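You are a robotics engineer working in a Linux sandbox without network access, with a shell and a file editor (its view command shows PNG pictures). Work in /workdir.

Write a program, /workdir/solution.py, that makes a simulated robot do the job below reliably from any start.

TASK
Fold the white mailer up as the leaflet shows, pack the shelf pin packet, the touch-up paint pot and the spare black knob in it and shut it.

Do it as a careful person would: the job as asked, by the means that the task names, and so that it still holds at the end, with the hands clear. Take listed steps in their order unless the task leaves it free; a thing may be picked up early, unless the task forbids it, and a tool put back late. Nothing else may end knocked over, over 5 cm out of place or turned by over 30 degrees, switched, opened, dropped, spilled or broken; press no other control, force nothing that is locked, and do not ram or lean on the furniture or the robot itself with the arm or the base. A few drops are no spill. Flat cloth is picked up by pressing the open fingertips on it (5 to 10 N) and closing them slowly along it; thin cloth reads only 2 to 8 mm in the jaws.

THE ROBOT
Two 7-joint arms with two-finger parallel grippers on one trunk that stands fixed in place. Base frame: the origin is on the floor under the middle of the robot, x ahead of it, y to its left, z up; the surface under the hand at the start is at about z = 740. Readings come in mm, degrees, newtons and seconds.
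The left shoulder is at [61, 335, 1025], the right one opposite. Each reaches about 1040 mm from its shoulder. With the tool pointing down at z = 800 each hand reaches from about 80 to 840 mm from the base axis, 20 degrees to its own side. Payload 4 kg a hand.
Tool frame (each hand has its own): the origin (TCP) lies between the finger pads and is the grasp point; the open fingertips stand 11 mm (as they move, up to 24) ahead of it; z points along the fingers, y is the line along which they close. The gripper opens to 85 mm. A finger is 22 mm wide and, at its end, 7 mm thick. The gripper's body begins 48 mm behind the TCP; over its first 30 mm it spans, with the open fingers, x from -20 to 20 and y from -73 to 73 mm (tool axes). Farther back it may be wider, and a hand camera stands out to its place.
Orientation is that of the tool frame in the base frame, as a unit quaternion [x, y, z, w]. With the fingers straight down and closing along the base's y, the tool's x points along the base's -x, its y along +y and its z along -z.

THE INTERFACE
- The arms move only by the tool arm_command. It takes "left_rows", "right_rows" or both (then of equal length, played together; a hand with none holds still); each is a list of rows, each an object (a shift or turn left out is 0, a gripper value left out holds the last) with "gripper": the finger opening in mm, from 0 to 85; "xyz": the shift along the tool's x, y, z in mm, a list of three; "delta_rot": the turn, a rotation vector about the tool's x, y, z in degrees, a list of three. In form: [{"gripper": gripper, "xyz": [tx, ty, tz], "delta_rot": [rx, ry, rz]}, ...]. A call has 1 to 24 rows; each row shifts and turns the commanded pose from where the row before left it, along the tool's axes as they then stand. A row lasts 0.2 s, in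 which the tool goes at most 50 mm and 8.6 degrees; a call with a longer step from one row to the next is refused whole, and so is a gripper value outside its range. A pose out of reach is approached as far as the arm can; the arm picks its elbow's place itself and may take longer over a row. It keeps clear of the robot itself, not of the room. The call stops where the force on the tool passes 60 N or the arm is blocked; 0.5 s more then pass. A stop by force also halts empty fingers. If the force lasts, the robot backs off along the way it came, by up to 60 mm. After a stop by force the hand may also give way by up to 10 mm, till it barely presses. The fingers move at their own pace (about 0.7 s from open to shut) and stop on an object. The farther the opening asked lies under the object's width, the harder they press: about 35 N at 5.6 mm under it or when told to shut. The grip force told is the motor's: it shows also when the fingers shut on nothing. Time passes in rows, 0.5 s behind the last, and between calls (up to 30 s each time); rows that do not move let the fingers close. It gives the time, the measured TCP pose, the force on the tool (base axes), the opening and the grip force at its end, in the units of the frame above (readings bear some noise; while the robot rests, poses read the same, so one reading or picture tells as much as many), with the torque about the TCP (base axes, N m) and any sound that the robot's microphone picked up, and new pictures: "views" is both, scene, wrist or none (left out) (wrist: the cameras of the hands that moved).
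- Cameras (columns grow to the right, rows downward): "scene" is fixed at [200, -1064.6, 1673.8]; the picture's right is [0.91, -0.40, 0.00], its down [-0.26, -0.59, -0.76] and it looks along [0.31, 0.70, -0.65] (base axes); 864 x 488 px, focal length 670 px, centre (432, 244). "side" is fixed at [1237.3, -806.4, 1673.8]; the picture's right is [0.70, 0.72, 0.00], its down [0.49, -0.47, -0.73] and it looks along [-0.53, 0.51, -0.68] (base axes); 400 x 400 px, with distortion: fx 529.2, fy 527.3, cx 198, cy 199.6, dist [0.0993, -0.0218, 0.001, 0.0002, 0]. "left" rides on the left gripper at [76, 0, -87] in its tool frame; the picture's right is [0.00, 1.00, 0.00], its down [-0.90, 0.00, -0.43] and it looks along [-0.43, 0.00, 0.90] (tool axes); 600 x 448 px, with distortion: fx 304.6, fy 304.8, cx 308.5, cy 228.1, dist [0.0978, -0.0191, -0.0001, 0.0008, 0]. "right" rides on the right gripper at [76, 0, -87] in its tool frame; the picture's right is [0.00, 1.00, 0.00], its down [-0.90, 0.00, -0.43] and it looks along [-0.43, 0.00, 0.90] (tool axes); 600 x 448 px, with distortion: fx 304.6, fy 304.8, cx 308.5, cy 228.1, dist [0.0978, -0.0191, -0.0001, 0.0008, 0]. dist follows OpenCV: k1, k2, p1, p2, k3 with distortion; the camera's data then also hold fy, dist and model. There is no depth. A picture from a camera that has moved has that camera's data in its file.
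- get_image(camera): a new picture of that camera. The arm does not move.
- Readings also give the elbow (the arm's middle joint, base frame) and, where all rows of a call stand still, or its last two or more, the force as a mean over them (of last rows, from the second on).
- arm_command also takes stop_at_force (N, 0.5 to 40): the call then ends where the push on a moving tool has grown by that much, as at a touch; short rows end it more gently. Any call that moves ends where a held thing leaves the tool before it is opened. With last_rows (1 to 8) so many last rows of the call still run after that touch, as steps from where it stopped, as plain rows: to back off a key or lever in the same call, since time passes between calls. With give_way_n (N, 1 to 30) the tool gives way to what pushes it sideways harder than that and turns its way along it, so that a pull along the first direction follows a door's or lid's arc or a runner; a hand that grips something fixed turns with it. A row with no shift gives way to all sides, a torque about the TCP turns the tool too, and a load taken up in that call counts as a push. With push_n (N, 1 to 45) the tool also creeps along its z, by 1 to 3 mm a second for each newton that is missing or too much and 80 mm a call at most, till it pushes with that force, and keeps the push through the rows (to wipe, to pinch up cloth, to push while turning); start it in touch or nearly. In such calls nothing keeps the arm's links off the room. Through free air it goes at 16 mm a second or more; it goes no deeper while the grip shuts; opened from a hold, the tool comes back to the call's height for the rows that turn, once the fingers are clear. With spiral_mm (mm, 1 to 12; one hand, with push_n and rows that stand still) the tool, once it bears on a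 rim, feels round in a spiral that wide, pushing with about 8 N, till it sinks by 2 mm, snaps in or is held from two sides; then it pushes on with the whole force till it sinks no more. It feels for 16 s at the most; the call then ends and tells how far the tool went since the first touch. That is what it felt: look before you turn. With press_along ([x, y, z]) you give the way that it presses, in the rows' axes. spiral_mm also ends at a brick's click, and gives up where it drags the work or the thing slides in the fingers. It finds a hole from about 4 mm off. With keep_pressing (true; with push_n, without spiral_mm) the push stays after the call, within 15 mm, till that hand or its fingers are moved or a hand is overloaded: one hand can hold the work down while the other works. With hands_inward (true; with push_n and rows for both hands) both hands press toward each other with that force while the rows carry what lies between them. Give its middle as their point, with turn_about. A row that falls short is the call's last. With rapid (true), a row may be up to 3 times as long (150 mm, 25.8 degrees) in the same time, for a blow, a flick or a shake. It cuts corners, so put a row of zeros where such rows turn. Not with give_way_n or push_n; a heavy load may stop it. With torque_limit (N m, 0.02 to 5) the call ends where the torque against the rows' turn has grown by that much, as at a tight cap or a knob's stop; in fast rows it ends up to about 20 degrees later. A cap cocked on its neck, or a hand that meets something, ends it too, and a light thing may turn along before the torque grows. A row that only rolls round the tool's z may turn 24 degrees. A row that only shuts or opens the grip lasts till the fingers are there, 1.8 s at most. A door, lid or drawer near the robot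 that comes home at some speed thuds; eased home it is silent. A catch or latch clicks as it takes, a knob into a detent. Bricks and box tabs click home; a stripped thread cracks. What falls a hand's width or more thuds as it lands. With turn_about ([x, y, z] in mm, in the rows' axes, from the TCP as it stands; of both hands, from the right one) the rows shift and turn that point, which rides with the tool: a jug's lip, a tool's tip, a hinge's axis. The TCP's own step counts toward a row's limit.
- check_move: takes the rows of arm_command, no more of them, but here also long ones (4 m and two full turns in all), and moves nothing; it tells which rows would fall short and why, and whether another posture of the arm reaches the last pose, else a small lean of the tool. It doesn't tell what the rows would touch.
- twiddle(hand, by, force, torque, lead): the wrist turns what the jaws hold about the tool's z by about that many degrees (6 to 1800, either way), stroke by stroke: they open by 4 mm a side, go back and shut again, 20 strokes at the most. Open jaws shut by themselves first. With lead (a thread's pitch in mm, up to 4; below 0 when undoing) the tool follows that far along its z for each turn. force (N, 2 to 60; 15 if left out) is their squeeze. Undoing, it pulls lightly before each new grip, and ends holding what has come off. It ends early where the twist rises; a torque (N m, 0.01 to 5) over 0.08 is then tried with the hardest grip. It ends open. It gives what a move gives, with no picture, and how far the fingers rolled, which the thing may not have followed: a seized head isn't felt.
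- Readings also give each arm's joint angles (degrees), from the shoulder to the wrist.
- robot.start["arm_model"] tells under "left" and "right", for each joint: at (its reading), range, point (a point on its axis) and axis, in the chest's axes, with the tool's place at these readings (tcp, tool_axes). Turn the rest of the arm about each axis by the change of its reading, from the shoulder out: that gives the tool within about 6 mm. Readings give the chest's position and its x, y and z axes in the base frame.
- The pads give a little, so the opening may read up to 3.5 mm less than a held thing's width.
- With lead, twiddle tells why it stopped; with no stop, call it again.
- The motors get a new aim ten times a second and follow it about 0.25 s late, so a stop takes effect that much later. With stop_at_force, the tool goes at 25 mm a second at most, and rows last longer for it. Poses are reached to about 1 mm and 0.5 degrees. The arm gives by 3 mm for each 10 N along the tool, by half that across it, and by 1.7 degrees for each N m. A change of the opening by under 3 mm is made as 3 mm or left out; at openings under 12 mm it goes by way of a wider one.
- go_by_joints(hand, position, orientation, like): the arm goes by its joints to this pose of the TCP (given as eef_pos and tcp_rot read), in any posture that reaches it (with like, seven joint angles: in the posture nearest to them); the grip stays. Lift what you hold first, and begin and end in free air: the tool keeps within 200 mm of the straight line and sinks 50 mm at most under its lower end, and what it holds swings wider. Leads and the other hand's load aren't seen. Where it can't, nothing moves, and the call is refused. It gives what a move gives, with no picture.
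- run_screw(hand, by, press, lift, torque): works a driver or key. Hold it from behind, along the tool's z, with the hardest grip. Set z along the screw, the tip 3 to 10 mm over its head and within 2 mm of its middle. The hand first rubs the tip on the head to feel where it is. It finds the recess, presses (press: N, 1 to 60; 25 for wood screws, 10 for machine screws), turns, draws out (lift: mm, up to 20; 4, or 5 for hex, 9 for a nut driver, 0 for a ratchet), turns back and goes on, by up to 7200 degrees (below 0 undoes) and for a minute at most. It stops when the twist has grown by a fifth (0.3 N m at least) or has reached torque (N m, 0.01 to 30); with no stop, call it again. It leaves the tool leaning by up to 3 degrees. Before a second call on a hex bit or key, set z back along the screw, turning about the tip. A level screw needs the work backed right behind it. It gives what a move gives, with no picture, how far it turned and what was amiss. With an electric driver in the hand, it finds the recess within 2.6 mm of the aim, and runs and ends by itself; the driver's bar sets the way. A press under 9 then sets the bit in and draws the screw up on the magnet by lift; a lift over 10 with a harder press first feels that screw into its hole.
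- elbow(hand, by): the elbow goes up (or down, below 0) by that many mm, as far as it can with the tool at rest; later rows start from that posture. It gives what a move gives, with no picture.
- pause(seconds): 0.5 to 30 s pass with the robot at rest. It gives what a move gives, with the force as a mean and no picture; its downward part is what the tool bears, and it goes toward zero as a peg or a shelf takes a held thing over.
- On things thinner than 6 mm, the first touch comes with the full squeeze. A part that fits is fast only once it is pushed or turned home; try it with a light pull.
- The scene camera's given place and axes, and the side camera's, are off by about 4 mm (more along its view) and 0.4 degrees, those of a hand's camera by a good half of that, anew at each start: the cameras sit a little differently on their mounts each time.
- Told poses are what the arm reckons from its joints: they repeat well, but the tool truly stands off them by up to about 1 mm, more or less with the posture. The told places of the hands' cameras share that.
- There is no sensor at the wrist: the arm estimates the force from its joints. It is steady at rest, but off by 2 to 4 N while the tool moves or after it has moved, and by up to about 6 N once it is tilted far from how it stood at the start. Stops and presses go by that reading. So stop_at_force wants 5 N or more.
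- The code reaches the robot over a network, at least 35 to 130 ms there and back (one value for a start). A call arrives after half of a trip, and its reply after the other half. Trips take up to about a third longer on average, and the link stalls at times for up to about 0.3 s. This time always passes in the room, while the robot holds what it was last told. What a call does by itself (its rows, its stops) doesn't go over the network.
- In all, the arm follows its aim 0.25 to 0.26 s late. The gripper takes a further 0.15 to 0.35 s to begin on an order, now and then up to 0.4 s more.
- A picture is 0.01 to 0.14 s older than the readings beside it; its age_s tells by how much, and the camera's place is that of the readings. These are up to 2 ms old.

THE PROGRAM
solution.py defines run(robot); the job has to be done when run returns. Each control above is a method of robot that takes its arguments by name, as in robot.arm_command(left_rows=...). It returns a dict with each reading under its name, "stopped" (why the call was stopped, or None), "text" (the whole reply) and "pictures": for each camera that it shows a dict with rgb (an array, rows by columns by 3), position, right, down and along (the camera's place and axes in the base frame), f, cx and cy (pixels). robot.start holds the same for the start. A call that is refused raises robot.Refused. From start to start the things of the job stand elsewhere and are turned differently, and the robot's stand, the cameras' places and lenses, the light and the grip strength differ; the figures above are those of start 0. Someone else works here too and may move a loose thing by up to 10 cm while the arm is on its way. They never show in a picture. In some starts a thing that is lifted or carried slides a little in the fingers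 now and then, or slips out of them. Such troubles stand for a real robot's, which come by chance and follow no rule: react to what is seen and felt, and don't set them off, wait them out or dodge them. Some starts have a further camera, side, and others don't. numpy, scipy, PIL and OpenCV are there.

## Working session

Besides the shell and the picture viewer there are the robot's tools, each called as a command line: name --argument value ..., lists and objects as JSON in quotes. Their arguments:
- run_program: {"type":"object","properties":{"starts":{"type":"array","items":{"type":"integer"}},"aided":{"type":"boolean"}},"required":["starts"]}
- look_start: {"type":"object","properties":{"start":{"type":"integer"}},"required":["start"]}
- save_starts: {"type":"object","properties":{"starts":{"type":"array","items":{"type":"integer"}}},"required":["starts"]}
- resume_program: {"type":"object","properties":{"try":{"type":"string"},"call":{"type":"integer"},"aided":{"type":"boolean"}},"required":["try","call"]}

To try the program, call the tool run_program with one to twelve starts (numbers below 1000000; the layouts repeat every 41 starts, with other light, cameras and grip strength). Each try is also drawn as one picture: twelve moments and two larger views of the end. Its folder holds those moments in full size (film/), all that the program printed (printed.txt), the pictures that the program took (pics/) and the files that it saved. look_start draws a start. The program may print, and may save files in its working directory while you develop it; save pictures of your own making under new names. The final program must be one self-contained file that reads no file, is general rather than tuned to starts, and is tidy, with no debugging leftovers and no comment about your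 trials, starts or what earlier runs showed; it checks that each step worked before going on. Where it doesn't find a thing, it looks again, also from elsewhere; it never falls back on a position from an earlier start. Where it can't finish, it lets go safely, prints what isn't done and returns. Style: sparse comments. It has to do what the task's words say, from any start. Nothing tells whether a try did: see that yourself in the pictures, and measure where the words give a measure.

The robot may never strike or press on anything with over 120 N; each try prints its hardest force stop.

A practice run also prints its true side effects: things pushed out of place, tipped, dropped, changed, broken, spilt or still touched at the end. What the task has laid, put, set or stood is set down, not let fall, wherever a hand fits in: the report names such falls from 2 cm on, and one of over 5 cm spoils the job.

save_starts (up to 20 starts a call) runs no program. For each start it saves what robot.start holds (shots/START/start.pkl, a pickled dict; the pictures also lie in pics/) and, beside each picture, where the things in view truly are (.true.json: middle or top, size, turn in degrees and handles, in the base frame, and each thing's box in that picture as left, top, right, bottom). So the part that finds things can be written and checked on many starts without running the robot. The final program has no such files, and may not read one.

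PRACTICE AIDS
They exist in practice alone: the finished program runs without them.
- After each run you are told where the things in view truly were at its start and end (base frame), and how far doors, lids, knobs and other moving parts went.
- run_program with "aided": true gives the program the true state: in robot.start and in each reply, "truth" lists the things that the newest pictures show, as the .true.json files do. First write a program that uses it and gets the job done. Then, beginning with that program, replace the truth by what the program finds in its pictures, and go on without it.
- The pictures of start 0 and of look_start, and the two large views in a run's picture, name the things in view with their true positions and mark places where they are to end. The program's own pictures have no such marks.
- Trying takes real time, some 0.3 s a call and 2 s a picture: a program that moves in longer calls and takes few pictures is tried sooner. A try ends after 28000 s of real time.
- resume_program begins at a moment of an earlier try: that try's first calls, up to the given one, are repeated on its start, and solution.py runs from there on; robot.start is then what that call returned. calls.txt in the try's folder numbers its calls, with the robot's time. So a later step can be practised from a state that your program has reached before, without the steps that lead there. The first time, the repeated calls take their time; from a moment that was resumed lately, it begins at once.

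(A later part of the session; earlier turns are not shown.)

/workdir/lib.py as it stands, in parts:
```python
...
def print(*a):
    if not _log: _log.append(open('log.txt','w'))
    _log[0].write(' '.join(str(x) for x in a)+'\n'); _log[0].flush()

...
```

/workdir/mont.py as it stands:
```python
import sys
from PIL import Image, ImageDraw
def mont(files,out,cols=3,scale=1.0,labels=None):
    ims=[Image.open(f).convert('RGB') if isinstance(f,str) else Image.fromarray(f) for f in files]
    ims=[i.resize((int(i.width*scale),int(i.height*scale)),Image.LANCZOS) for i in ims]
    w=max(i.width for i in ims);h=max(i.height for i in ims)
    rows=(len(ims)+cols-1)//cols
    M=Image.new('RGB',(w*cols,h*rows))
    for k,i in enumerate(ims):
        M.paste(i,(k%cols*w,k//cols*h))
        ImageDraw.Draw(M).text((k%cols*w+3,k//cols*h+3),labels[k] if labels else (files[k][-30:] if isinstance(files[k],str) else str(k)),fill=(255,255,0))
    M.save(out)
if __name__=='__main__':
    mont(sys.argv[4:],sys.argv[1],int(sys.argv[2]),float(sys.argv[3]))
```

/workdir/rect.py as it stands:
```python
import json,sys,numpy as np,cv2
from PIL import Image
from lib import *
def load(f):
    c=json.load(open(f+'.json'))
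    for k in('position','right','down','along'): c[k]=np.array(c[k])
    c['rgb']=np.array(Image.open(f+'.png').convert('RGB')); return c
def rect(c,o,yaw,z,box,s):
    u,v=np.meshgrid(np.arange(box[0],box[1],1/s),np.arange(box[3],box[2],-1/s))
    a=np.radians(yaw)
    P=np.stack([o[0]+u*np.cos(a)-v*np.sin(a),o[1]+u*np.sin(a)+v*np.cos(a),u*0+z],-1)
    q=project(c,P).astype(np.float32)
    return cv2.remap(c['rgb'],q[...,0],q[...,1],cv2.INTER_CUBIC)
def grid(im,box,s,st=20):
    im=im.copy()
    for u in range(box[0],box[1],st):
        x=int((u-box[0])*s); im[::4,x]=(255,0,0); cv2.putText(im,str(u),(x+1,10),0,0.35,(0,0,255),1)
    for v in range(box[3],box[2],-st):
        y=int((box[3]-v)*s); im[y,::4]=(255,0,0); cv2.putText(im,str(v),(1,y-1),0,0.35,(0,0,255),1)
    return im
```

resume_program --try "runs/015_start5" --call 10 --aided true

```text
start 5: the program ran to its end; ended at 213 s after 48 calls; force stops 0; side effects: spares box is still touched; picture: runs/017_start5/film.png
truly, at the start (base frame, mm): white mailer middle [496.0, -158.0, 741.0], turned -85.0 degrees; shelf pin packet middle [417.0, 128.0, 750.0], turned -61.0 degrees; white mailer inside top [500.0, -158.0, 743.0], turned -85.0 degrees; touch-up paint pot middle [665.0, 72.0, 755.0], turned 151.0 degrees; spare black knob middle [578.0, 119.0, 752.0], turned 141.0 degrees; white mailer right outer wall middle [505.0, -276.0, 741.0], turned to -0.0 degrees (shut 90.0, open 0.0); white mailer back wall middle [582.0, -151.0, 741.0], turned to -0.0 degrees (shut 90.0, open 0.0); white mailer right wall top middle [508.0, -309.0, 741.0], turned to 0.0 degrees (shut 90.0, open 0.0); white mailer front wall middle [410.0, -165.0, 741.0], turned to 0.0 degrees (shut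 90.0, open 0.0); white mailer right back ear middle [589.0, -261.0, 741.0], turned to 0.0 degrees (shut 90.0, open 0.0); white mailer right front ear middle [420.0, -275.0, 741.0], turned to -0.0 degrees (shut 90.0, open 0.0); white mailer right inner wall middle [511.0, -341.0, 741.0], turned to 0.0 degrees (shut 90.0, open 0.0); white mailer left inner wall middle [481.0, 24.0, 741.0], turned to 0.0 degrees (shut 90.0, open 0.0); white mailer left outer wall middle [486.0, -41.0, 741.0], turned to -0.0 degrees (shut 90.0, open 0.0); white mailer lid middle [666.0, -145.0, 741.0], turned to -0.0 degrees (shut 90.0, open 0.0); white mailer right lid wing middle [674.0, -243.0, 741.0], turned to 0.0 degrees (shut 90.0, open 0.0)
truly, at the end (base frame, mm): white mailer middle [510.0, -163.0, 741.0], turned -80.0 degrees; shelf pin packet middle [417.0, 128.0, 750.0], turned -61.0 degrees; white mailer inside top [514.0, -162.0, 743.0], turned -80.0 degrees; touch-up paint pot middle [665.0, 72.0, 755.0], turned 151.0 degrees; spare black knob middle [578.0, 119.0, 752.0], turned 141.0 degrees; white mailer front wall middle [447.0, -174.0, 770.0], turned to 74.7 degrees (shut 90.0, open 0.0); white mailer left outer wall middle [489.0, -47.0, 742.0], turned to 0.2 degrees (shut 90.0, open 0.0); white mailer left back ear middle [574.0, -40.0, 742.0], turned to 0.1 degrees (shut 90.0, open 0.0); white mailer left wall top middle [484.0, -14.0, 742.0], turned to -0.1 degrees (shut 90.0, open 0.0); white mailer back wall middle [595.0, -148.0, 742.0], turned to 0.0 degrees (shut 90.0, open 0.0); white mailer left front ear middle [428.0, -66.0, 769.0], turned to 0.0 degrees (shut 90.0, open 0.0); white mailer left inner wall middle [478.0, 17.0, 742.0], turned to -0.0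 degrees (shut 90.0, open 0.0); white mailer right front ear middle [466.0, -282.0, 769.0], turned to 0.0 degrees (shut 90.0, open 0.0); white mailer left lid wing middle [661.0, -36.0, 742.0], turned to 0.0 degrees (shut 90.0, open 0.0); white mailer lid middle [678.0, -134.0, 742.0], turned to -0.0 degrees (shut 90.0, open 0.0); white mailer right outer wall middle [530.0, -279.0, 742.0], turned to 0.0 degrees (shut 90.0, open 0.0)
truly, parts that move: white mailer right outer wall turns from 90 (shut) to 0 (open) degrees: -0 at the start, -0 to 0.2 on the way, 0 at the end; white mailer back wall turns from 90 (shut) to 0 (open) degrees: -0 at the start, -0 to 0.1 on the way, 0 at the end; white mailer right wall top turns from 90 (shut) to 0 (open) degrees: 0 at the start, 0 to 0 on the way, -0 at the end; white mailer front wall turns from 90 (shut) to 0 (open) degrees: 0 at the start, 0 to 126.7 on the way, 74.7 at the end; white mailer right back ear turns from 90 (shut) to 0 (open) degrees: 0 at the start, 0 to 0 on the way, 0 at the end; white mailer right front ear turns from 90 (shut) to 0 (open) degrees: -0 at the start, -0 to -0 on the way, 0 at the end; white mailer right inner wall turns from 90 (shut) to 0 (open) degrees: 0 at the start, 0 to 0 on the way, 0 at the end; white mailer left inner wall turns from 90 (shut) to 0 (open) degrees: 0 at the start, 0 to 0 on the way, -0 at the end
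```

```bash
cd /workdir; ./L | cut -c1-100
```

```text
 box [500.0, -160.0, 741.0] -84.0 0 bw=0 fw=16 Lbe=0 Lfe=0 Liw=-0 Llidwing=-0 Low=1 Lwt=-0 lid=-0 Rf
push 0 B [ 19.3 -32.5  39.9] [ 0.1 -2.6  3.5] [-57.4  33.4  10.7] [-3.7  0.3 20.8]
 box [509.0, -162.0, 741.0] -80.0 0 bw=0 fw=113 Lbe=0 Lfe=0 Liw=-0 Llidwing=0 Low=0 Lwt=-0 Rfe=0 Row
free box [509.0, -162.0, 741.0] -80.0 0 bw=0 fw=56 Lbe=0 Lfe=0 Liw=-0 Llidwing=0 Low=0 Lwt=-0 lid=-0
push 0 B [ 19.  -31.4  39.5] [-0.4 -2.9  2.1] [-57.3  33.5  10.7] [-3.2  0.4 20.6]
 box [509.0, -162.0, 741.0] -80.0 0 bw=0 fw=114 Lbe=0 Lfe=0 Liw=-0 Llidwing=0 Low=0 Lwt=-0 Rfe=0 Row
free box [509.0, -162.0, 741.0] -80.0 0 bw=0 fw=60 Lbe=0 Lfe=0 Liw=-0 Llidwing=0 Low=0 Lwt=-0 lid=-0
push 0 B [ 19.4 -31.3  39.2] [ 0.2 -2.7  2.3] [-57.3  33.5  10.8] [-3.2  0.4 20.4]
 box [509.0, -162.0, 741.0] -80.0 0 bw=0 fw=114 Lbe=0 Lfe=0 Liw=-0 Llidwing=0 Low=0 Lwt=-0 Rfe=0 Row
free box [509.0, -162.0, 741.0] -80.0 0 bw=0 fw=62 Lbe=0 Lfe=0 Liw=-0 Llidwing=0 Low=0 Lwt=-0 lid=-0
push 0 B [ 19.4 -31.6  39.1] [-0.2 -1.5  3.5] [-57.1  33.6  10.8] [-3.2  0.4 20.4]
 box [509.0, -163.0, 741.0] -80.0 0 bw=0 fw=114 Lbe=0 Lfe=0 Liw=-0 Llidwing=0 Low=0 Lwt=-0 Rfe=0 Row
free box [509.0, -163.0, 741.0] -80.0 0 bw=0 fw=64 Lbe=0 Lfe=0 Liw=-0 Llidwing=0 Low=0 Lwt=-0 lid=-0
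push 10 B [ 19.6 -31.8  38.1] [ 0.7 -2.6  2.6] [-57.   33.6  10.8] [-3.   0.6 20.3]
 box [509.0, -163.0, 741.0] -80.0 0 bw=0 fw=114 Lbe=0 Lfe=0 Liw=-0 Llidwing=0 Low=0 Lwt=-0 Rfe=0 Row
free box [509.0, -163.0, 741.0] -80.0 0 bw=0 fw=67 Lbe=0 Lfe=0 Liw=-0 Llidwing=0 Low=0 Lwt=-0 lid=-0
push 30 B [ 19.7 -31.1  37.7] [ 1.3 -1.5  2. ] [-56.9  33.8  10.8] [-2.7  0.9 20.1]
 box [509.0, -163.0, 741.0] -80.0 0 bw=0 fw=114 Lbe=0 Lfe=0 Liw=-0 Llidwing=0 Low=0 Lwt=-0 Rfe=0 Row
free box [509.0, -163.0, 741.0] -80.0 0 bw=0 fw=67 Lbe=0 Lfe=0 Liw=-0 Llidwing=0 Low=0 Lwt=-0 lid=-0
push 30 B [ 19.6 -31.7  38. ] [ 1.8 -1.9  2.1] [-56.9  34.   11. ] [-2.5  1.2 20. ]
 box [510.0, -163.0, 741.0] -80.0 0 bw=0 fw=114 Lbe=0 Lfe=0 Liw=-0 Llidwing=0 Low=0 Lwt=-0 Rfe=0 Row
free box [510.0, -163.0, 741.0] -80.0 0 bw=0 fw=67 Lbe=0 Lfe=0 Liw=-0 Llidwing=0 Low=0 Lwt=-0 lid=-0
push 0 B [ 19.  -24.2  33.1] [ 0.  -1.5  3.4] [-56.9  34.   11. ] [-2.4  1.1 20.1]
 box [510.0, -163.0, 741.0] -80.0 0 bw=0 fw=127 Lbe=0 Lfe=0 Liw=-0 Llidwing=0 Low=0 Lwt=-0 Rfe=0 Row
free box [510.0, -163.0, 741.0] -80.0 0 bw=0 fw=70 Lbe=0 Lfe=0 Liw=-0 Llidwing=0 Low=0 Lwt=-0 lid=-0
push 30 B [ 19.6 -24.4  32.6] [ 0.9 -1.8  2.8] [-56.6  34.1  11. ] [-2.1  1.3 20.1]
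 box [510.0, -163.0, 741.0] -80.0 0 bw=0 fw=126 Lbe=0 Lfe=0 Liw=-0 Llidwing=0 Low=0 Lwt=-0 Rfe=0 Row
free box [510.0, -163.0, 741.0] -80.0 0 bw=0 fw=75 Lbe=0 Lfe=0 Liw=-0 Llidwing=0 Low=0 Lwt=-0 lid=-0
later box [510.0, -163.0, 741.0] -80.0 0 bw=0 fw=75 Lbe=0 Lfe=0 Liw=-0 Llidwing=0 Low=0 Lwt=-0 lid=-
```

```bash
cd /workdir; cat > maps.py <<'E'
from rect import *
from mont import mont
import sys
ims=[];L=[]
for s in map(int,sys.argv[1:]):
    box=(-500,750,250,1100); sc=0.38
    # view: up = +x, right = -y
    c=load(f'shots/{s}/pics/000_right'); a=rect(c,(0,0),-90,740,box,sc)
    c=load(f'shots/{s}/pics/000_scene'); b=rect(c,(0,0),-90,740,box,sc)
    c=load(f'shots/{s}/pics/000_left'); d=rect(c,(0,0),-90,740,box,sc)
    im=np.where((b.sum(2)>0)[...,None],b,a)
    ims.append(grid(im,box,sc,100));L.append(str(s))
mont(ims,'tmp/m.png',4,1,L)
E
python3 maps.py 0 1 2 3 6 8 9 13 15 17 19 20 21 22 28 29
```

```text
(no output)
```

View /workdir/tmp/m.png

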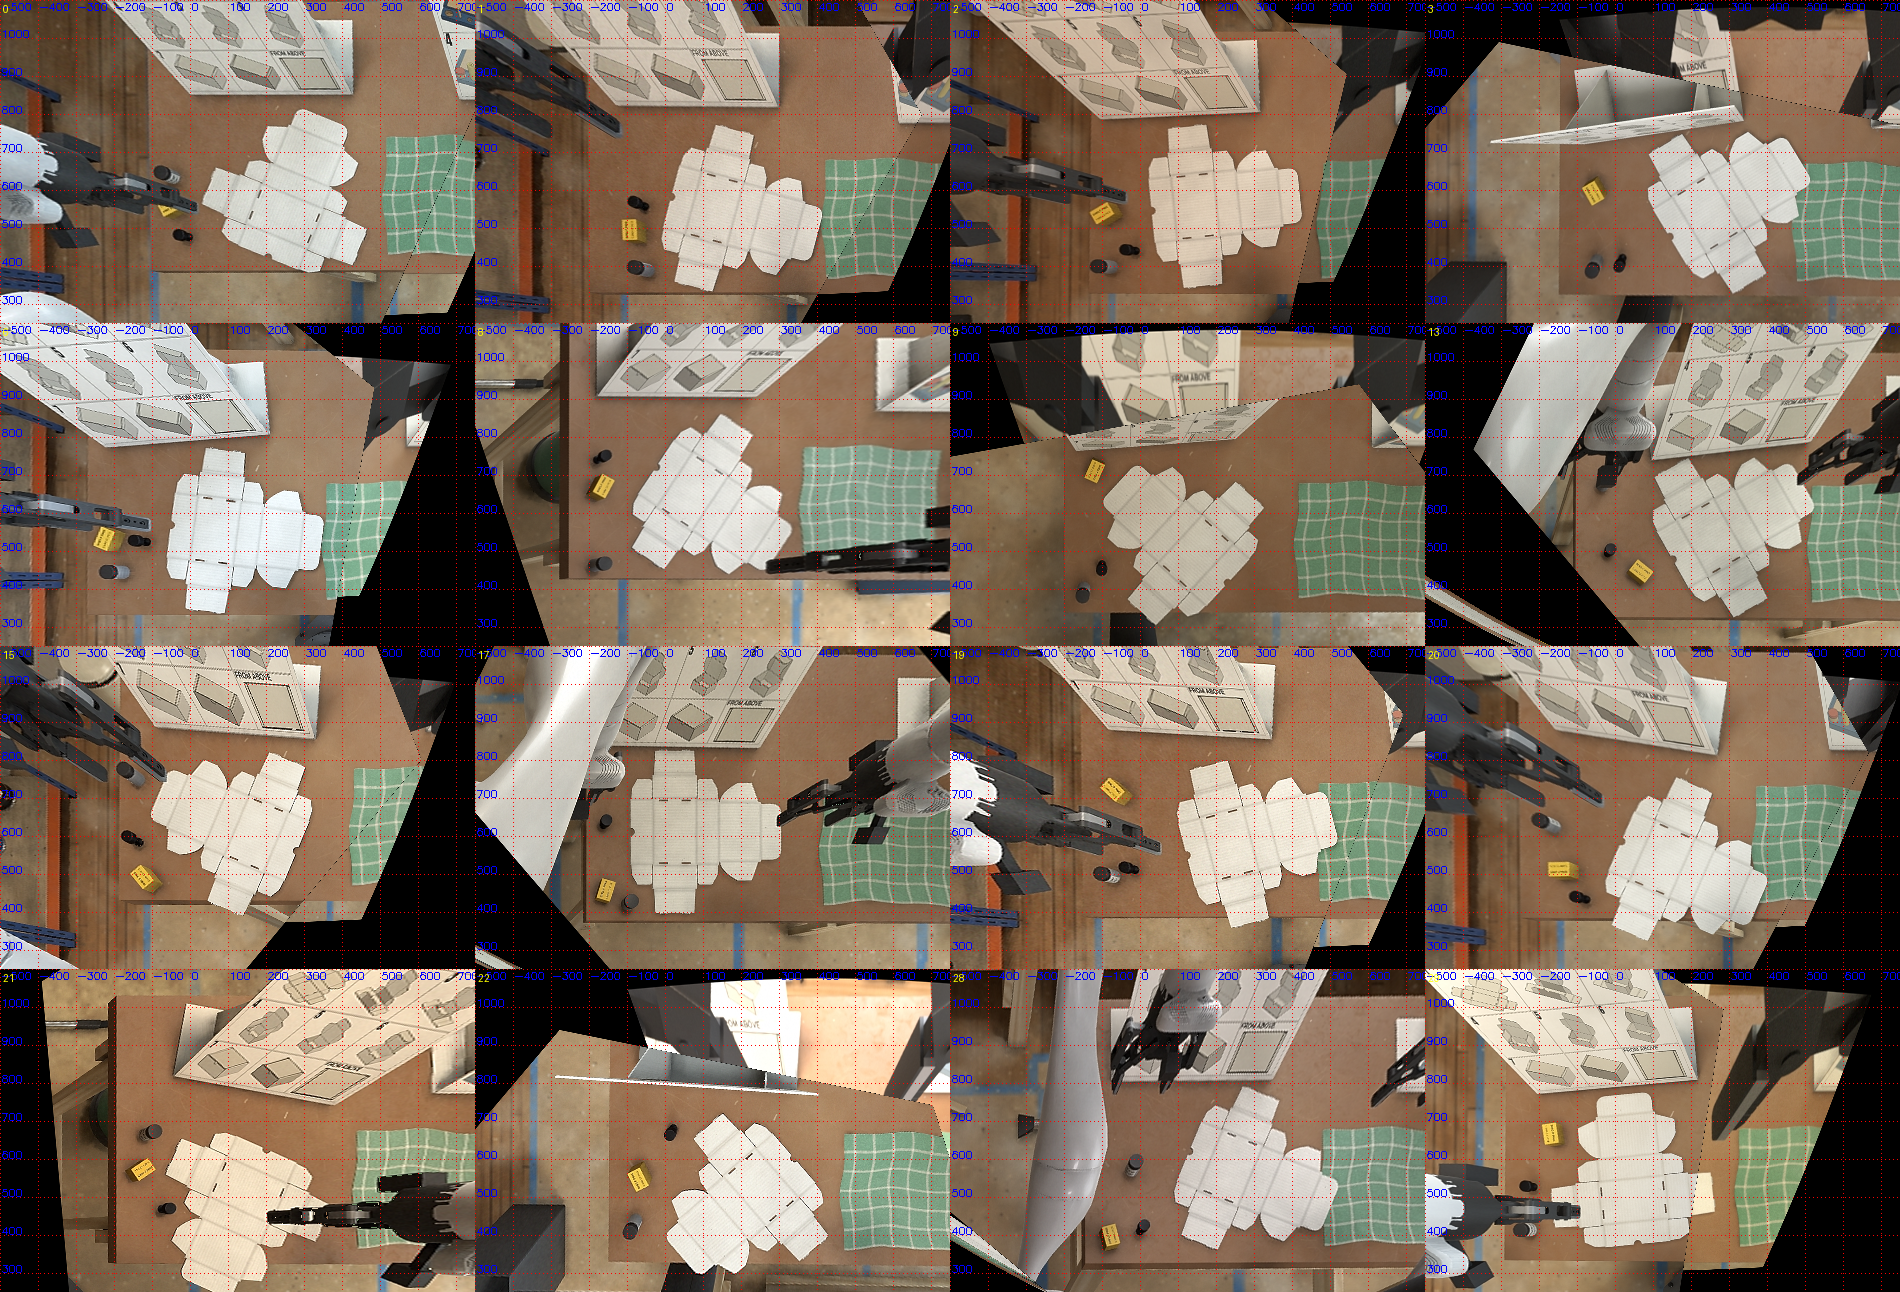

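```bash
cd /workdir; ls; cat lib.py; cat solution.py; cat L
```

```text
L
__pycache__
g.py
geo.py
lib.py
maps.py
mont.py
pics
rect.py
runs
shots
solution.py
start0
tab.py
tmp
import math
import numpy as np
import cv2
from scipy.spatial.transform import Rotation as Rot, Slerp

_log=[]
def print(*a):
    if not _log: _log.append(open('log.txt','w'))
    _log[0].write(' '.join(str(x) for x in a)+'\n'); _log[0].flush()

np.set_printoptions(suppress=True,linewidth=200)
def unit(v):
    v=np.asarray(v,float); return v/np.linalg.norm(v)

def frame(z,y):
    z=unit(z); y=np.asarray(y,float); y=unit(y-z*(y@z))
    return np.column_stack([np.cross(y,z),y,z])

def project(cam,P):
    P=np.asarray(P,float)-cam['position']
    z=P@cam['along']; x=P@cam['right']/z; y=P@cam['down']/z
    d=cam.get('dist')
    if d is not None:
        r2=x*x+y*y; k=1+d[0]*r2+d[1]*r2*r2+d[4]*r2**3
        x,y=x*k+2*d[2]*x*y+d[3]*(r2+2*x*x), y*k+d[2]*(r2+2*y*y)+2*d[3]*x*y
    return np.stack([cam['cx']+cam['f']*x,cam['cy']+cam.get('fy',cam['f'])*y],-1)

class Bot:
    def __init__(s,robot):
        s.r=robot; s.last=robot.start
        s.p={h:np.array(s.last[h+'_eef_pos'],float) for h in('left','right')}
        s.R={h:Rot.from_quat(s.last[h+'_tcp_rot']).as_matrix() for h in('left','right')}
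    def meas(s,h):
        return np.array(s.last[h+'_eef_pos'],float),Rot.from_quat(s.last[h+'_tcp_rot']).as_matrix()
    def sync(s,h):
        s.p[h],s.R[h]=s.meas(h)
    def rows(s,h,way,step=45,rstep=8):
        p,R=s.p[h],s.R[h]; out=[]
        for w in way:
            q=np.asarray(w[0],float) if w[0] is not None else p; Q=w[1] if w[1] is not None else R
            g=w[2] if len(w)>2 else None
            rv=Rot.from_matrix(R.T@Q).as_rotvec()
            n=max(1,math.ceil(np.linalg.norm(q-p)/step),math.ceil(np.degrees(np.linalg.norm(rv))/rstep))
            d=(q-p)/n
            for i in range(n):
                row={'xyz':(R.T@d).tolist(),'delta_rot':np.degrees(rv/n).tolist()}
                if g is not None: row['gripper']=float(g)
                R=R@Rot.from_rotvec(rv/n).as_matrix(); p=p+d
                out.append((row,p,R))
        return out
    def move(s,left=None,right=None,step=45,rstep=8,**kw):
        plan={h:s.rows(h,w,step,rstep) for h,w in(('left',left),('right',right)) if w}
        n=max(len(v) for v in plan.values())
        for v in plan.values():
            while len(v)<n: v.append(({},v[-1][1],v[-1][2]))
        for i in range(0,n,24):
            s.last=s.r.arm_command(**{h+'_rows':[x[0] for x in v[i:i+24]] for h,v in plan.items()},**kw)
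            for h,v in plan.items(): s.p[h],s.R[h]=v[i:i+24][-1][1:]
            extra=[l for l in s.last['text'].split('\n') if not l.startswith(('time:','left_','right_','chest ','left joints','right joints','stops so far'))]
            err={h:np.round(s.meas(h)[0]-s.p[h],1).tolist() for h in plan}
            if extra: print('  note',s.last['time'],err,[e[:110] for e in extra if not e.startswith('truth')])
            if any('reach' in e for e in extra) and not s.last['stopped']:
                for h in plan: s.sync(h)
            if s.last['stopped']:
                for h in plan: s.sync(h)
                break
        return s.last
    def pic(s,c):
        return s.r.get_image(camera=c)['pictures'][c]

def camto(target,d,el,az):
    a=np.array([np.cos(np.radians(el))*np.cos(np.radians(az)),np.cos(np.radians(el))*np.sin(np.radians(az)),-np.sin(np.radians(el))])
    r=np.array([-np.sin(np.radians(az)),np.cos(np.radians(az)),0])
    dn=np.cross(a,r)
    C=np.column_stack([r,dn,a]); T=np.column_stack([[0,1,0],[-0.9026,0,-0.4305],[-0.4305,0,0.9026]])
    R=C@T.T
    return np.asarray(target)-a*d-R@np.array([76,0,-87.]),R
def down(az):
    a=np.radians(az); return frame([0,0,-1],[-np.sin(a),np.cos(a),0])

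def rz(a):
    a=np.radians(a); return np.array([[np.cos(a),-np.sin(a),0],[np.sin(a),np.cos(a),0],[0,0,1]])
def tool(cam_az,lean_az=0,lean=0):
    """box-frame tool orientation: camera side toward cam_az, body leaning toward lean_az"""
    R=down(cam_az+180)
    a=np.radians(lean_az)
    return Rot.from_rotvec(np.radians(lean)*np.array([-np.sin(a),np.cos(a),0])).as_matrix()@R
def low(R):
    return 11*abs(R[2,0])+7.5*abs(R[2,1])
SHORT={'right':'R','left':'L','front':'f','back':'b','ear':'e','outer':'o','inner':'i','wall':'w','top':'t','lid':'lid','wing':'wing','tuck':'tuck','flap':''}
class X(Bot):
    def truth(s,cams=('scene','side'),tag=''):
        T={}
        for c in cams:
            try: r=s.r.get_image(camera=c)
            except s.r.Refused: continue
            t=r.get('truth'); t=t['things'] if isinstance(t,dict) else t
            for x in t or []: T[x['name']]=x
        s.T=T
        m=T.get('white mailer',{})
        print(tag,'box',m.get('centre'),m.get('yaw'),m.get('tilt'),' '.join(f"{''.join(SHORT[w] for w in n.split()[2:])}={t['now']:.0f}" for n,t in sorted(T.items()) if 'now' in t))
        return T
    def setbox(s,c=None,yaw=None):
        if c is None: m=s.T['white mailer']; c,yaw=m['centre'],m['yaw']
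        s.o=np.array([c[0],c[1],740.]); s.B=rz(yaw)
    def W(s,tip,R,g=None,d=24):
        Q=s.B@R
        return (s.o+s.B@np.asarray(tip,float)-d*Q[:,2],Q,g)
    def tip(s,h,d=24):
        p,R=s.meas(h); return np.round(s.B.T@(p+d*R[:,2]-s.o),1)
    def F(s,h):
        return np.round(s.B.T@np.array(s.last[h+'_force']),1)
    def show(s,tag=''):
        print(tag,*[f"{h[0]} tip{s.tip(h)} F{s.F(h)} j{np.round(s.last[h+'_joint angles']).astype(int)}" for h in('left','right')])

    def press(s,h,n=15,keep=True,rows=5):
        R=s.R[h]
        s.last=s.r.arm_command(**{h+'_rows':[{}]*rows},push_n=n,press_along=(R.T@[0,0,-1.]).tolist(),keep_pressing=keep)
        print('press',[l[:200] for l in s.last['text'].split('\n') if not l.startswith(('time:','left_','right_','chest ','left joints','right joints','stops so far'))])
        s.sync(h)
    def raw(s,h,way,**kw):
        s.sync(h); rows=s.rows(h,way)
        s.last=s.r.arm_command(**{h+'_rows':[r[0] for r in rows]},**kw); s.sync(h)
        ex=[l[:200] for l in s.last['text'].split('\n') if not l.startswith(('time:','left_','right_','chest ','left joints','right joints','stops so far'))]
        if ex: print('  note',ex)
    def along(s,h,v): return (s.R[h].T@s.B@unit(v)).tolist()

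    def WP(s,pt,R,loc,g=None):
        Q=s.B@R
        return (s.o+s.B@np.asarray(pt,float)-Q@np.asarray(loc,float),Q,g)
    def at(s,h,loc):
        p,R=s.meas(h); return np.round(s.B.T@(p+R@np.asarray(loc,float)-s.o),1)
def rot(axis,deg): return Rot.from_rotvec(unit(axis)*np.radians(deg)).as_matrix()
def arcface(a,r,zmin=0.5):
    """leading bottom edge of an upright finger that holds the front wall at angle a, at radius r"""
    a=np.radians(a); return -56.5-r*np.cos(a)-1.5*np.sin(a), max(zmin,1.5+r*np.sin(a)-1.5*np.cos(a))
import sys; sys.path.insert(0,'/workdir')
from lib import *
from lib import print
def run(robot):
    b=X(robot); b.truth(); b.setbox()
    P=tool(-90)
    Bf=[-11,0,24]
    def s(t): print(t,'B',b.at('right',Bf),b.F('right'),b.tip('left'),b.F('left'))
    H=tool(0,180,45); hx=np.array([-60,30,low(H)+3]); 
    b.move(left=[b.W(b.tip('left')+[0,0,40],H)],step=5); b.sync('left')
    b.move(left=[b.W(hx+[0,0,30],H),b.W(hx+[0,0,-15],H)],step=5)
    b.move(right=[b.WP([20,-130,40],P,Bf),b.WP([20,-130,1],P,Bf),b.WP([20,-108,1],P,Bf)],step=8)
    def pt(a):
        y,z=arcface(a,45)
        if a<75: return b.WP([20,-56.5-58*np.cos(np.radians(a)),max(1,58*np.sin(np.radians(a))-18)],P,Bf)
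        return b.WP([20,y,z],P,Bf)
    a0=30
    for a,t in ((125,0),(125,0),(125,0),(125,0),(125,10),(125,30),(125,30),(135,0),(135,30)):
        b.move(right=[pt(x) for x in range(a0,a+1,8)]+[pt(a)],step=12)
        if t: b.last=robot.pause(seconds=t)
        s('push %d'%t); T=b.truth(('left',))
        a0=45
        b.move(right=[pt(x) for x in range(a,a0-1,-10)],step=12); b.truth(('left',),tag='free')
    robot.pause(seconds=30); b.truth(tag='later')
#!/bin/bash
cat $(ls -d /workdir/runs/* | tail -${1:-1} | head -1)/log.txt
```

View /workdir/start0/pics/000_scene.png

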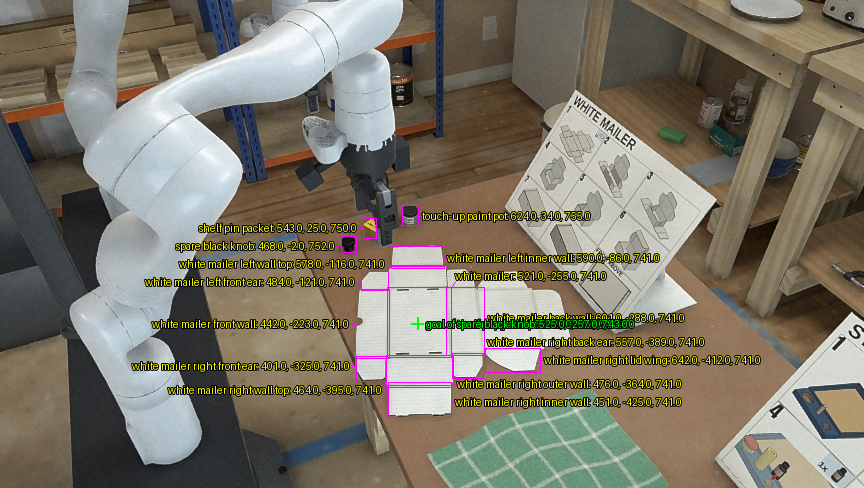

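```bash
cd /workdir; cat rect.py maps.py tab.py; python -c "
import pickle,json
s=pickle.load(open('shots/5/start.pkl','rb'))
print(s.keys())
print(json.dumps(s['arm_model'])[:1800])
import glob
n=set()
for f in glob.glob('shots/*/pics/*.true.json'):
    t=json.load(open(f)); t=t['things'] if isinstance(t,dict) else t
    for x in t: n.add(x['name'])
print(sorted(n))
"
```

```text
import json,sys,numpy as np,cv2
from PIL import Image
from lib import *
def load(f):
    c=json.load(open(f+'.json'))
    for k in('position','right','down','along'): c[k]=np.array(c[k])
    c['rgb']=np.array(Image.open(f+'.png').convert('RGB')); return c
def rect(c,o,yaw,z,box,s):
    u,v=np.meshgrid(np.arange(box[0],box[1],1/s),np.arange(box[3],box[2],-1/s))
    a=np.radians(yaw)
    P=np.stack([o[0]+u*np.cos(a)-v*np.sin(a),o[1]+u*np.sin(a)+v*np.cos(a),u*0+z],-1)
    q=project(c,P).astype(np.float32)
    return cv2.remap(c['rgb'],q[...,0],q[...,1],cv2.INTER_CUBIC)
def grid(im,box,s,st=20):
    im=im.copy()
    for u in range(box[0],box[1],st):
        x=int((u-box[0])*s); im[::4,x]=(255,0,0); cv2.putText(im,str(u),(x+1,10),0,0.35,(0,0,255),1)
    for v in range(box[3],box[2],-st):
        y=int((box[3]-v)*s); im[y,::4]=(255,0,0); cv2.putText(im,str(v),(1,y-1),0,0.35,(0,0,255),1)
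    return im
from rect import *
from mont import mont
import sys
ims=[];L=[]
for s in map(int,sys.argv[1:]):
    box=(-500,750,250,1100); sc=0.38
    # view: up = +x, right = -y
    c=load(f'shots/{s}/pics/000_right'); a=rect(c,(0,0),-90,740,box,sc)
    c=load(f'shots/{s}/pics/000_scene'); b=rect(c,(0,0),-90,740,box,sc)
    c=load(f'shots/{s}/pics/000_left'); d=rect(c,(0,0),-90,740,box,sc)
    im=np.where((b.sum(2)>0)[...,None],b,a)
    ims.append(grid(im,box,sc,100));L.append(str(s))
mont(ims,'tmp/m.png',4,1,L)
import json,glob,pickle,numpy as np
names={}
for s in range(31):
    T={}
    for f in glob.glob(f'shots/{s}/pics/*.true.json'):
        for t in json.load(open(f))['things']: T[t['name']]=t
    d=pickle.load(open(f'shots/{s}/start.pkl','rb'))
    m=T['white mailer']
    c=np.array(m['centre'][:2])
    b=T.get('white mailer back wall'); 
    lid=None
    if b: v=np.array(b['pivot'][:2])-c; lid=round(np.degrees(np.arctan2(v[1],v[0])))
    print(s,m['centre'],m['size'],m['yaw'],'lid dir',lid,[ (T[n]['centre'][:2],T[n]['size']) if n in T else None for n in('shelf pin packet','touch-up paint pot','spare black knob')],list(d['pictures']))
    for n in T: names[n]=names.get(n,0)+1
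print(names)
dict_keys(['stopped', 'text', 'time', 'left_eef_pos', 'left_tcp_rot', 'left_force', 'left_ft_torque', 'left_gripper_width', 'left_gripper_force', 'left_joint angles', 'left_elbow', 'right_eef_pos', 'right_tcp_rot', 'right_force', 'right_ft_torque', 'right_gripper_width', 'right_gripper_force', 'right_joint angles', 'right_elbow', 'chest position', 'chest axes', 'pictures', 'arm_model'])
{"left": {"at": [-10.14, 30.54, -43.16, 85.24, 21.37, 72.62, 144.56], "range": [[-175.0, 175.0], [-126.0, 126.0], [-175.0, 175.0], [2.0, 145.0], [-175.0, 175.0], [-117.0, 117.0], [-175.0, 175.0]], "point": [[60.0, 330.0, -128.4], [59.1, 335.3, 0.0], [163.2, 360.4, 181.2], [265.5, 374.0, 364.6], [424.7, 253.4, 304.8], [507.0, 194.6, 273.2], [507.1, 194.4, 105.8]], "axis": [[0.0, 0.0, -1.0], [-0.176, 0.9844, 0.0], [0.5001, 0.0894, 0.8613], [0.4516, 0.8218, -0.3476], [0.7778, -0.5534, -0.2978], [0.5798, 0.8147, 0.0004], [0.001, -0.0002, -1.0]], "slides": [false, false, false, false, false, false, false], "tcp": [507.2, 194.4, -36.3], "tool_axes": [[-1.0, 0.0, -0.001], [0.0, 1.0, -0.0002], [0.001, -0.0002, -1.0]]}, "right": {"at": [-15.9, 30.92, -50.6, 85.19, 24.24, 75.27, 143.13], "range": [[-175.0, 175.0], [-126.0, 126.0], [-175.0, 175.0], [2.0, 145.0], [-175.0, 175.0], [-117.0, 117.0], [-175.0, 175.0]], "point": [[60.0, -330.0, -128.4], [58.5, -335.2, 0.0], [160.7, -370.9, 180.5], [261.7, -395.5, 363.5], [420.2, -269.5, 313.3], [502.1, -208.0, 286.5], [502.2, -207.7, 119.0]], "axis": [[0.0, 0.0, 1.0], [0.274, 0.9617, 0.0], [-0.4941, 0.1408, -0.8579], [-0.4636, 0.7921, 0.397], [-0.7743, -0.58, 0.2531], [-0.5996, 0.8003, -0.0003], [-0.0012, -0.0006, 1.0]], "slides": [false, false, false, false, false, false, false], "tcp": [502.3, -207.7, -23.0], "tool_axes": [[-1.0, 0.0005, -0.0012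], [0.0005, 1.0, 0.0006], [0.0012, 0.0006, -1.0]]}}
['green cloth', 'shelf pin packet', 'spare black knob', 'touch-up paint pot', 'white mailer', 'white mailer back wall', 'white mailer front wall', 'white mailer inside', 'white mailer left back ear', 'white mailer left front ear', 'white mailer left inner wall', 'white mailer left lid wing', 'white mailer left outer wall', 'white mailer left wall top', 'white mailer lid', 'white mailer right back ear', 'white mailer right front ear', 'white mailer right inner wall', 'white mailer right lid wing', 'white mailer right outer wall', 'white mailer right wall top', 'white mailer tuck flap']
```

```bash
cd /workdir; cat > tab2.py <<'E'
import json,glob,pickle,numpy as np
for s in range(31):
    T={}
    for f in glob.glob(f'shots/{s}/pics/*.true.json'):
        for t in json.load(open(f))['things']: T[t['name']]=t
    m=T['white mailer']; c=T.get('green cloth',{})
    print(s,m['centre'][:2],'lid',(m['yaw']+90+180)%360-180,[T[n]['centre'][:2] if n in T else None for n in('shelf pin packet','touch-up paint pot','spare black knob')],'cloth',c.get('centre'),c.get('size'),c.get('yaw'))
E
python tab2.py; python maps.py 0 1 2 3 4 5 6 7 8 9 10 11
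```

```text
0 [521.0, -255.0] lid -22.0 [[543.0, 25.0], [624.0, 34.0], [468.0, -2.0]] cloth None None None
1 [550.0, -132.0] lid -105.0 [[486.0, 66.0], [388.0, 43.0], [555.0, 51.0]] cloth None None None
2 [562.0, -134.0] lid -84.0 [[538.0, 90.0], [400.0, 88.0], [443.0, 25.0]] cloth None None None
3 [547.0, -239.0] lid -58.0 [[611.0, 51.0], [421.0, 49.0], [428.0, -17.0]] cloth None None None
4 [540.0, -238.0] lid 15.0 [[557.0, 98.0], [454.0, 49.0], [519.0, 27.0]] cloth None None None
5 [496.0, -158.0] lid 5.0 [[417.0, 128.0], [665.0, 72.0], [578.0, 119.0]] cloth None None None
6 [552.0, -84.0] lid -97.0 [[526.0, 176.0], [442.0, 155.0], [522.0, 96.0]] cloth None None None
7 [517.0, -157.0] lid 24.0 [[599.0, 99.0], [482.0, 98.0], [714.0, 56.0]] cloth None None None
8 [659.0, -74.0] lid -124.0 [[665.0, 178.0], [465.0, 183.0], [742.0, 176.0]] cloth None None None
9 [491.0, -149.0] lid 48.0 [[715.0, 117.0], [397.0, 147.0], [460.0, 99.0]] cloth None None None
10 [553.0, -133.0] lid 3.0 [[664.0, 83.0], [491.0, 134.0], [757.0, 144.0]] cloth None None None
11 [497.0, -114.0] lid 8.0 [[713.0, 190.0], [641.0, 102.0], [583.0, 137.0]] cloth None None None
12 [473.0, -111.0] lid 11.0 [[476.0, 164.0], [380.0, 191.0], [709.0, 188.0]] cloth None None None
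13 [539.0, -255.0] lid -60.0 [[444.0, -66.0], [678.0, 30.0], [499.0, 14.0]] cloth None None None
14 [483.0, -175.0] lid 24.0 [[672.0, 40.0], [540.0, 87.0], [471.0, 123.0]] cloth None None None
15 [604.0, -167.0] lid 68.0 [[481.0, 112.0], [748.0, 147.0], [582.0, 145.0]] cloth None None None
16 [492.0, -115.0] lid -9.0 [[487.0, 152.0], [735.0, 50.0], [630.0, 142.0]] cloth None None None
17 [612.0, -30.0] lid -90.0 [[455.0, 154.0], [424.0, 92.0], [631.0, 155.0]] cloth None None None
18 [561.0, -133.0] lid 29.0 [[654.0, 114.0], [441.0, 112.0], [588.0, 77.0]] cloth None None None
19 [569.0, -239.0] lid -76.0 [[701.0, 44.0], [486.0, 65.0], [503.0, 11.0]] cloth None None None
20 [535.0, -126.0] lid -114.0 [[500.0, 121.0], [619.0, 157.0], [429.0, 75.0]] cloth None None None
21 [522.0, -139.0] lid 156.0 [[572.0, 147.0], [666.0, 126.0], [473.0, 82.0]] cloth None None None
22 [536.0, -253.0] lid 132.0 [[567.0, 62.0], [443.0, 77.0], [685.0, -21.0]] cloth [526.0, -649.0, 741.0] None None
23 [514.0, -261.0] lid -2.0 [[682.0, 26.0], [382.0, 34.0], [600.0, 1.0]] cloth None None None
24 [579.0, -117.0] lid -49.0 [[449.0, 45.0], [431.0, 115.0], [605.0, 122.0]] cloth None None None
25 [516.0, -168.0] lid 5.0 [[547.0, 129.0], [580.0, 201.0], [631.0, 109.0]] cloth None None None
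26 [592.0, -58.0] lid -115.0 [[749.0, 85.0], [448.0, 144.0], [517.0, 142.0]] cloth None None None
27 [521.0, -154.0] lid -3.0 [[658.0, 115.0], [490.0, 136.0], [584.0, 87.0]] cloth None None None
28 [577.0, -229.0] lid -113.0 [[391.0, 90.0], [574.0, 28.0], [414.0, 6.0]] cloth None None None
29 [491.0, -42.0] lid 6.0 [[659.0, 163.0], [411.0, 229.0], [523.0, 223.0]] cloth None None None
30 [572.0, -114.0] lid 18.0 [[595.0, 147.0], [428.0, 121.0], [788.0, 84.0]] cloth None None None
```

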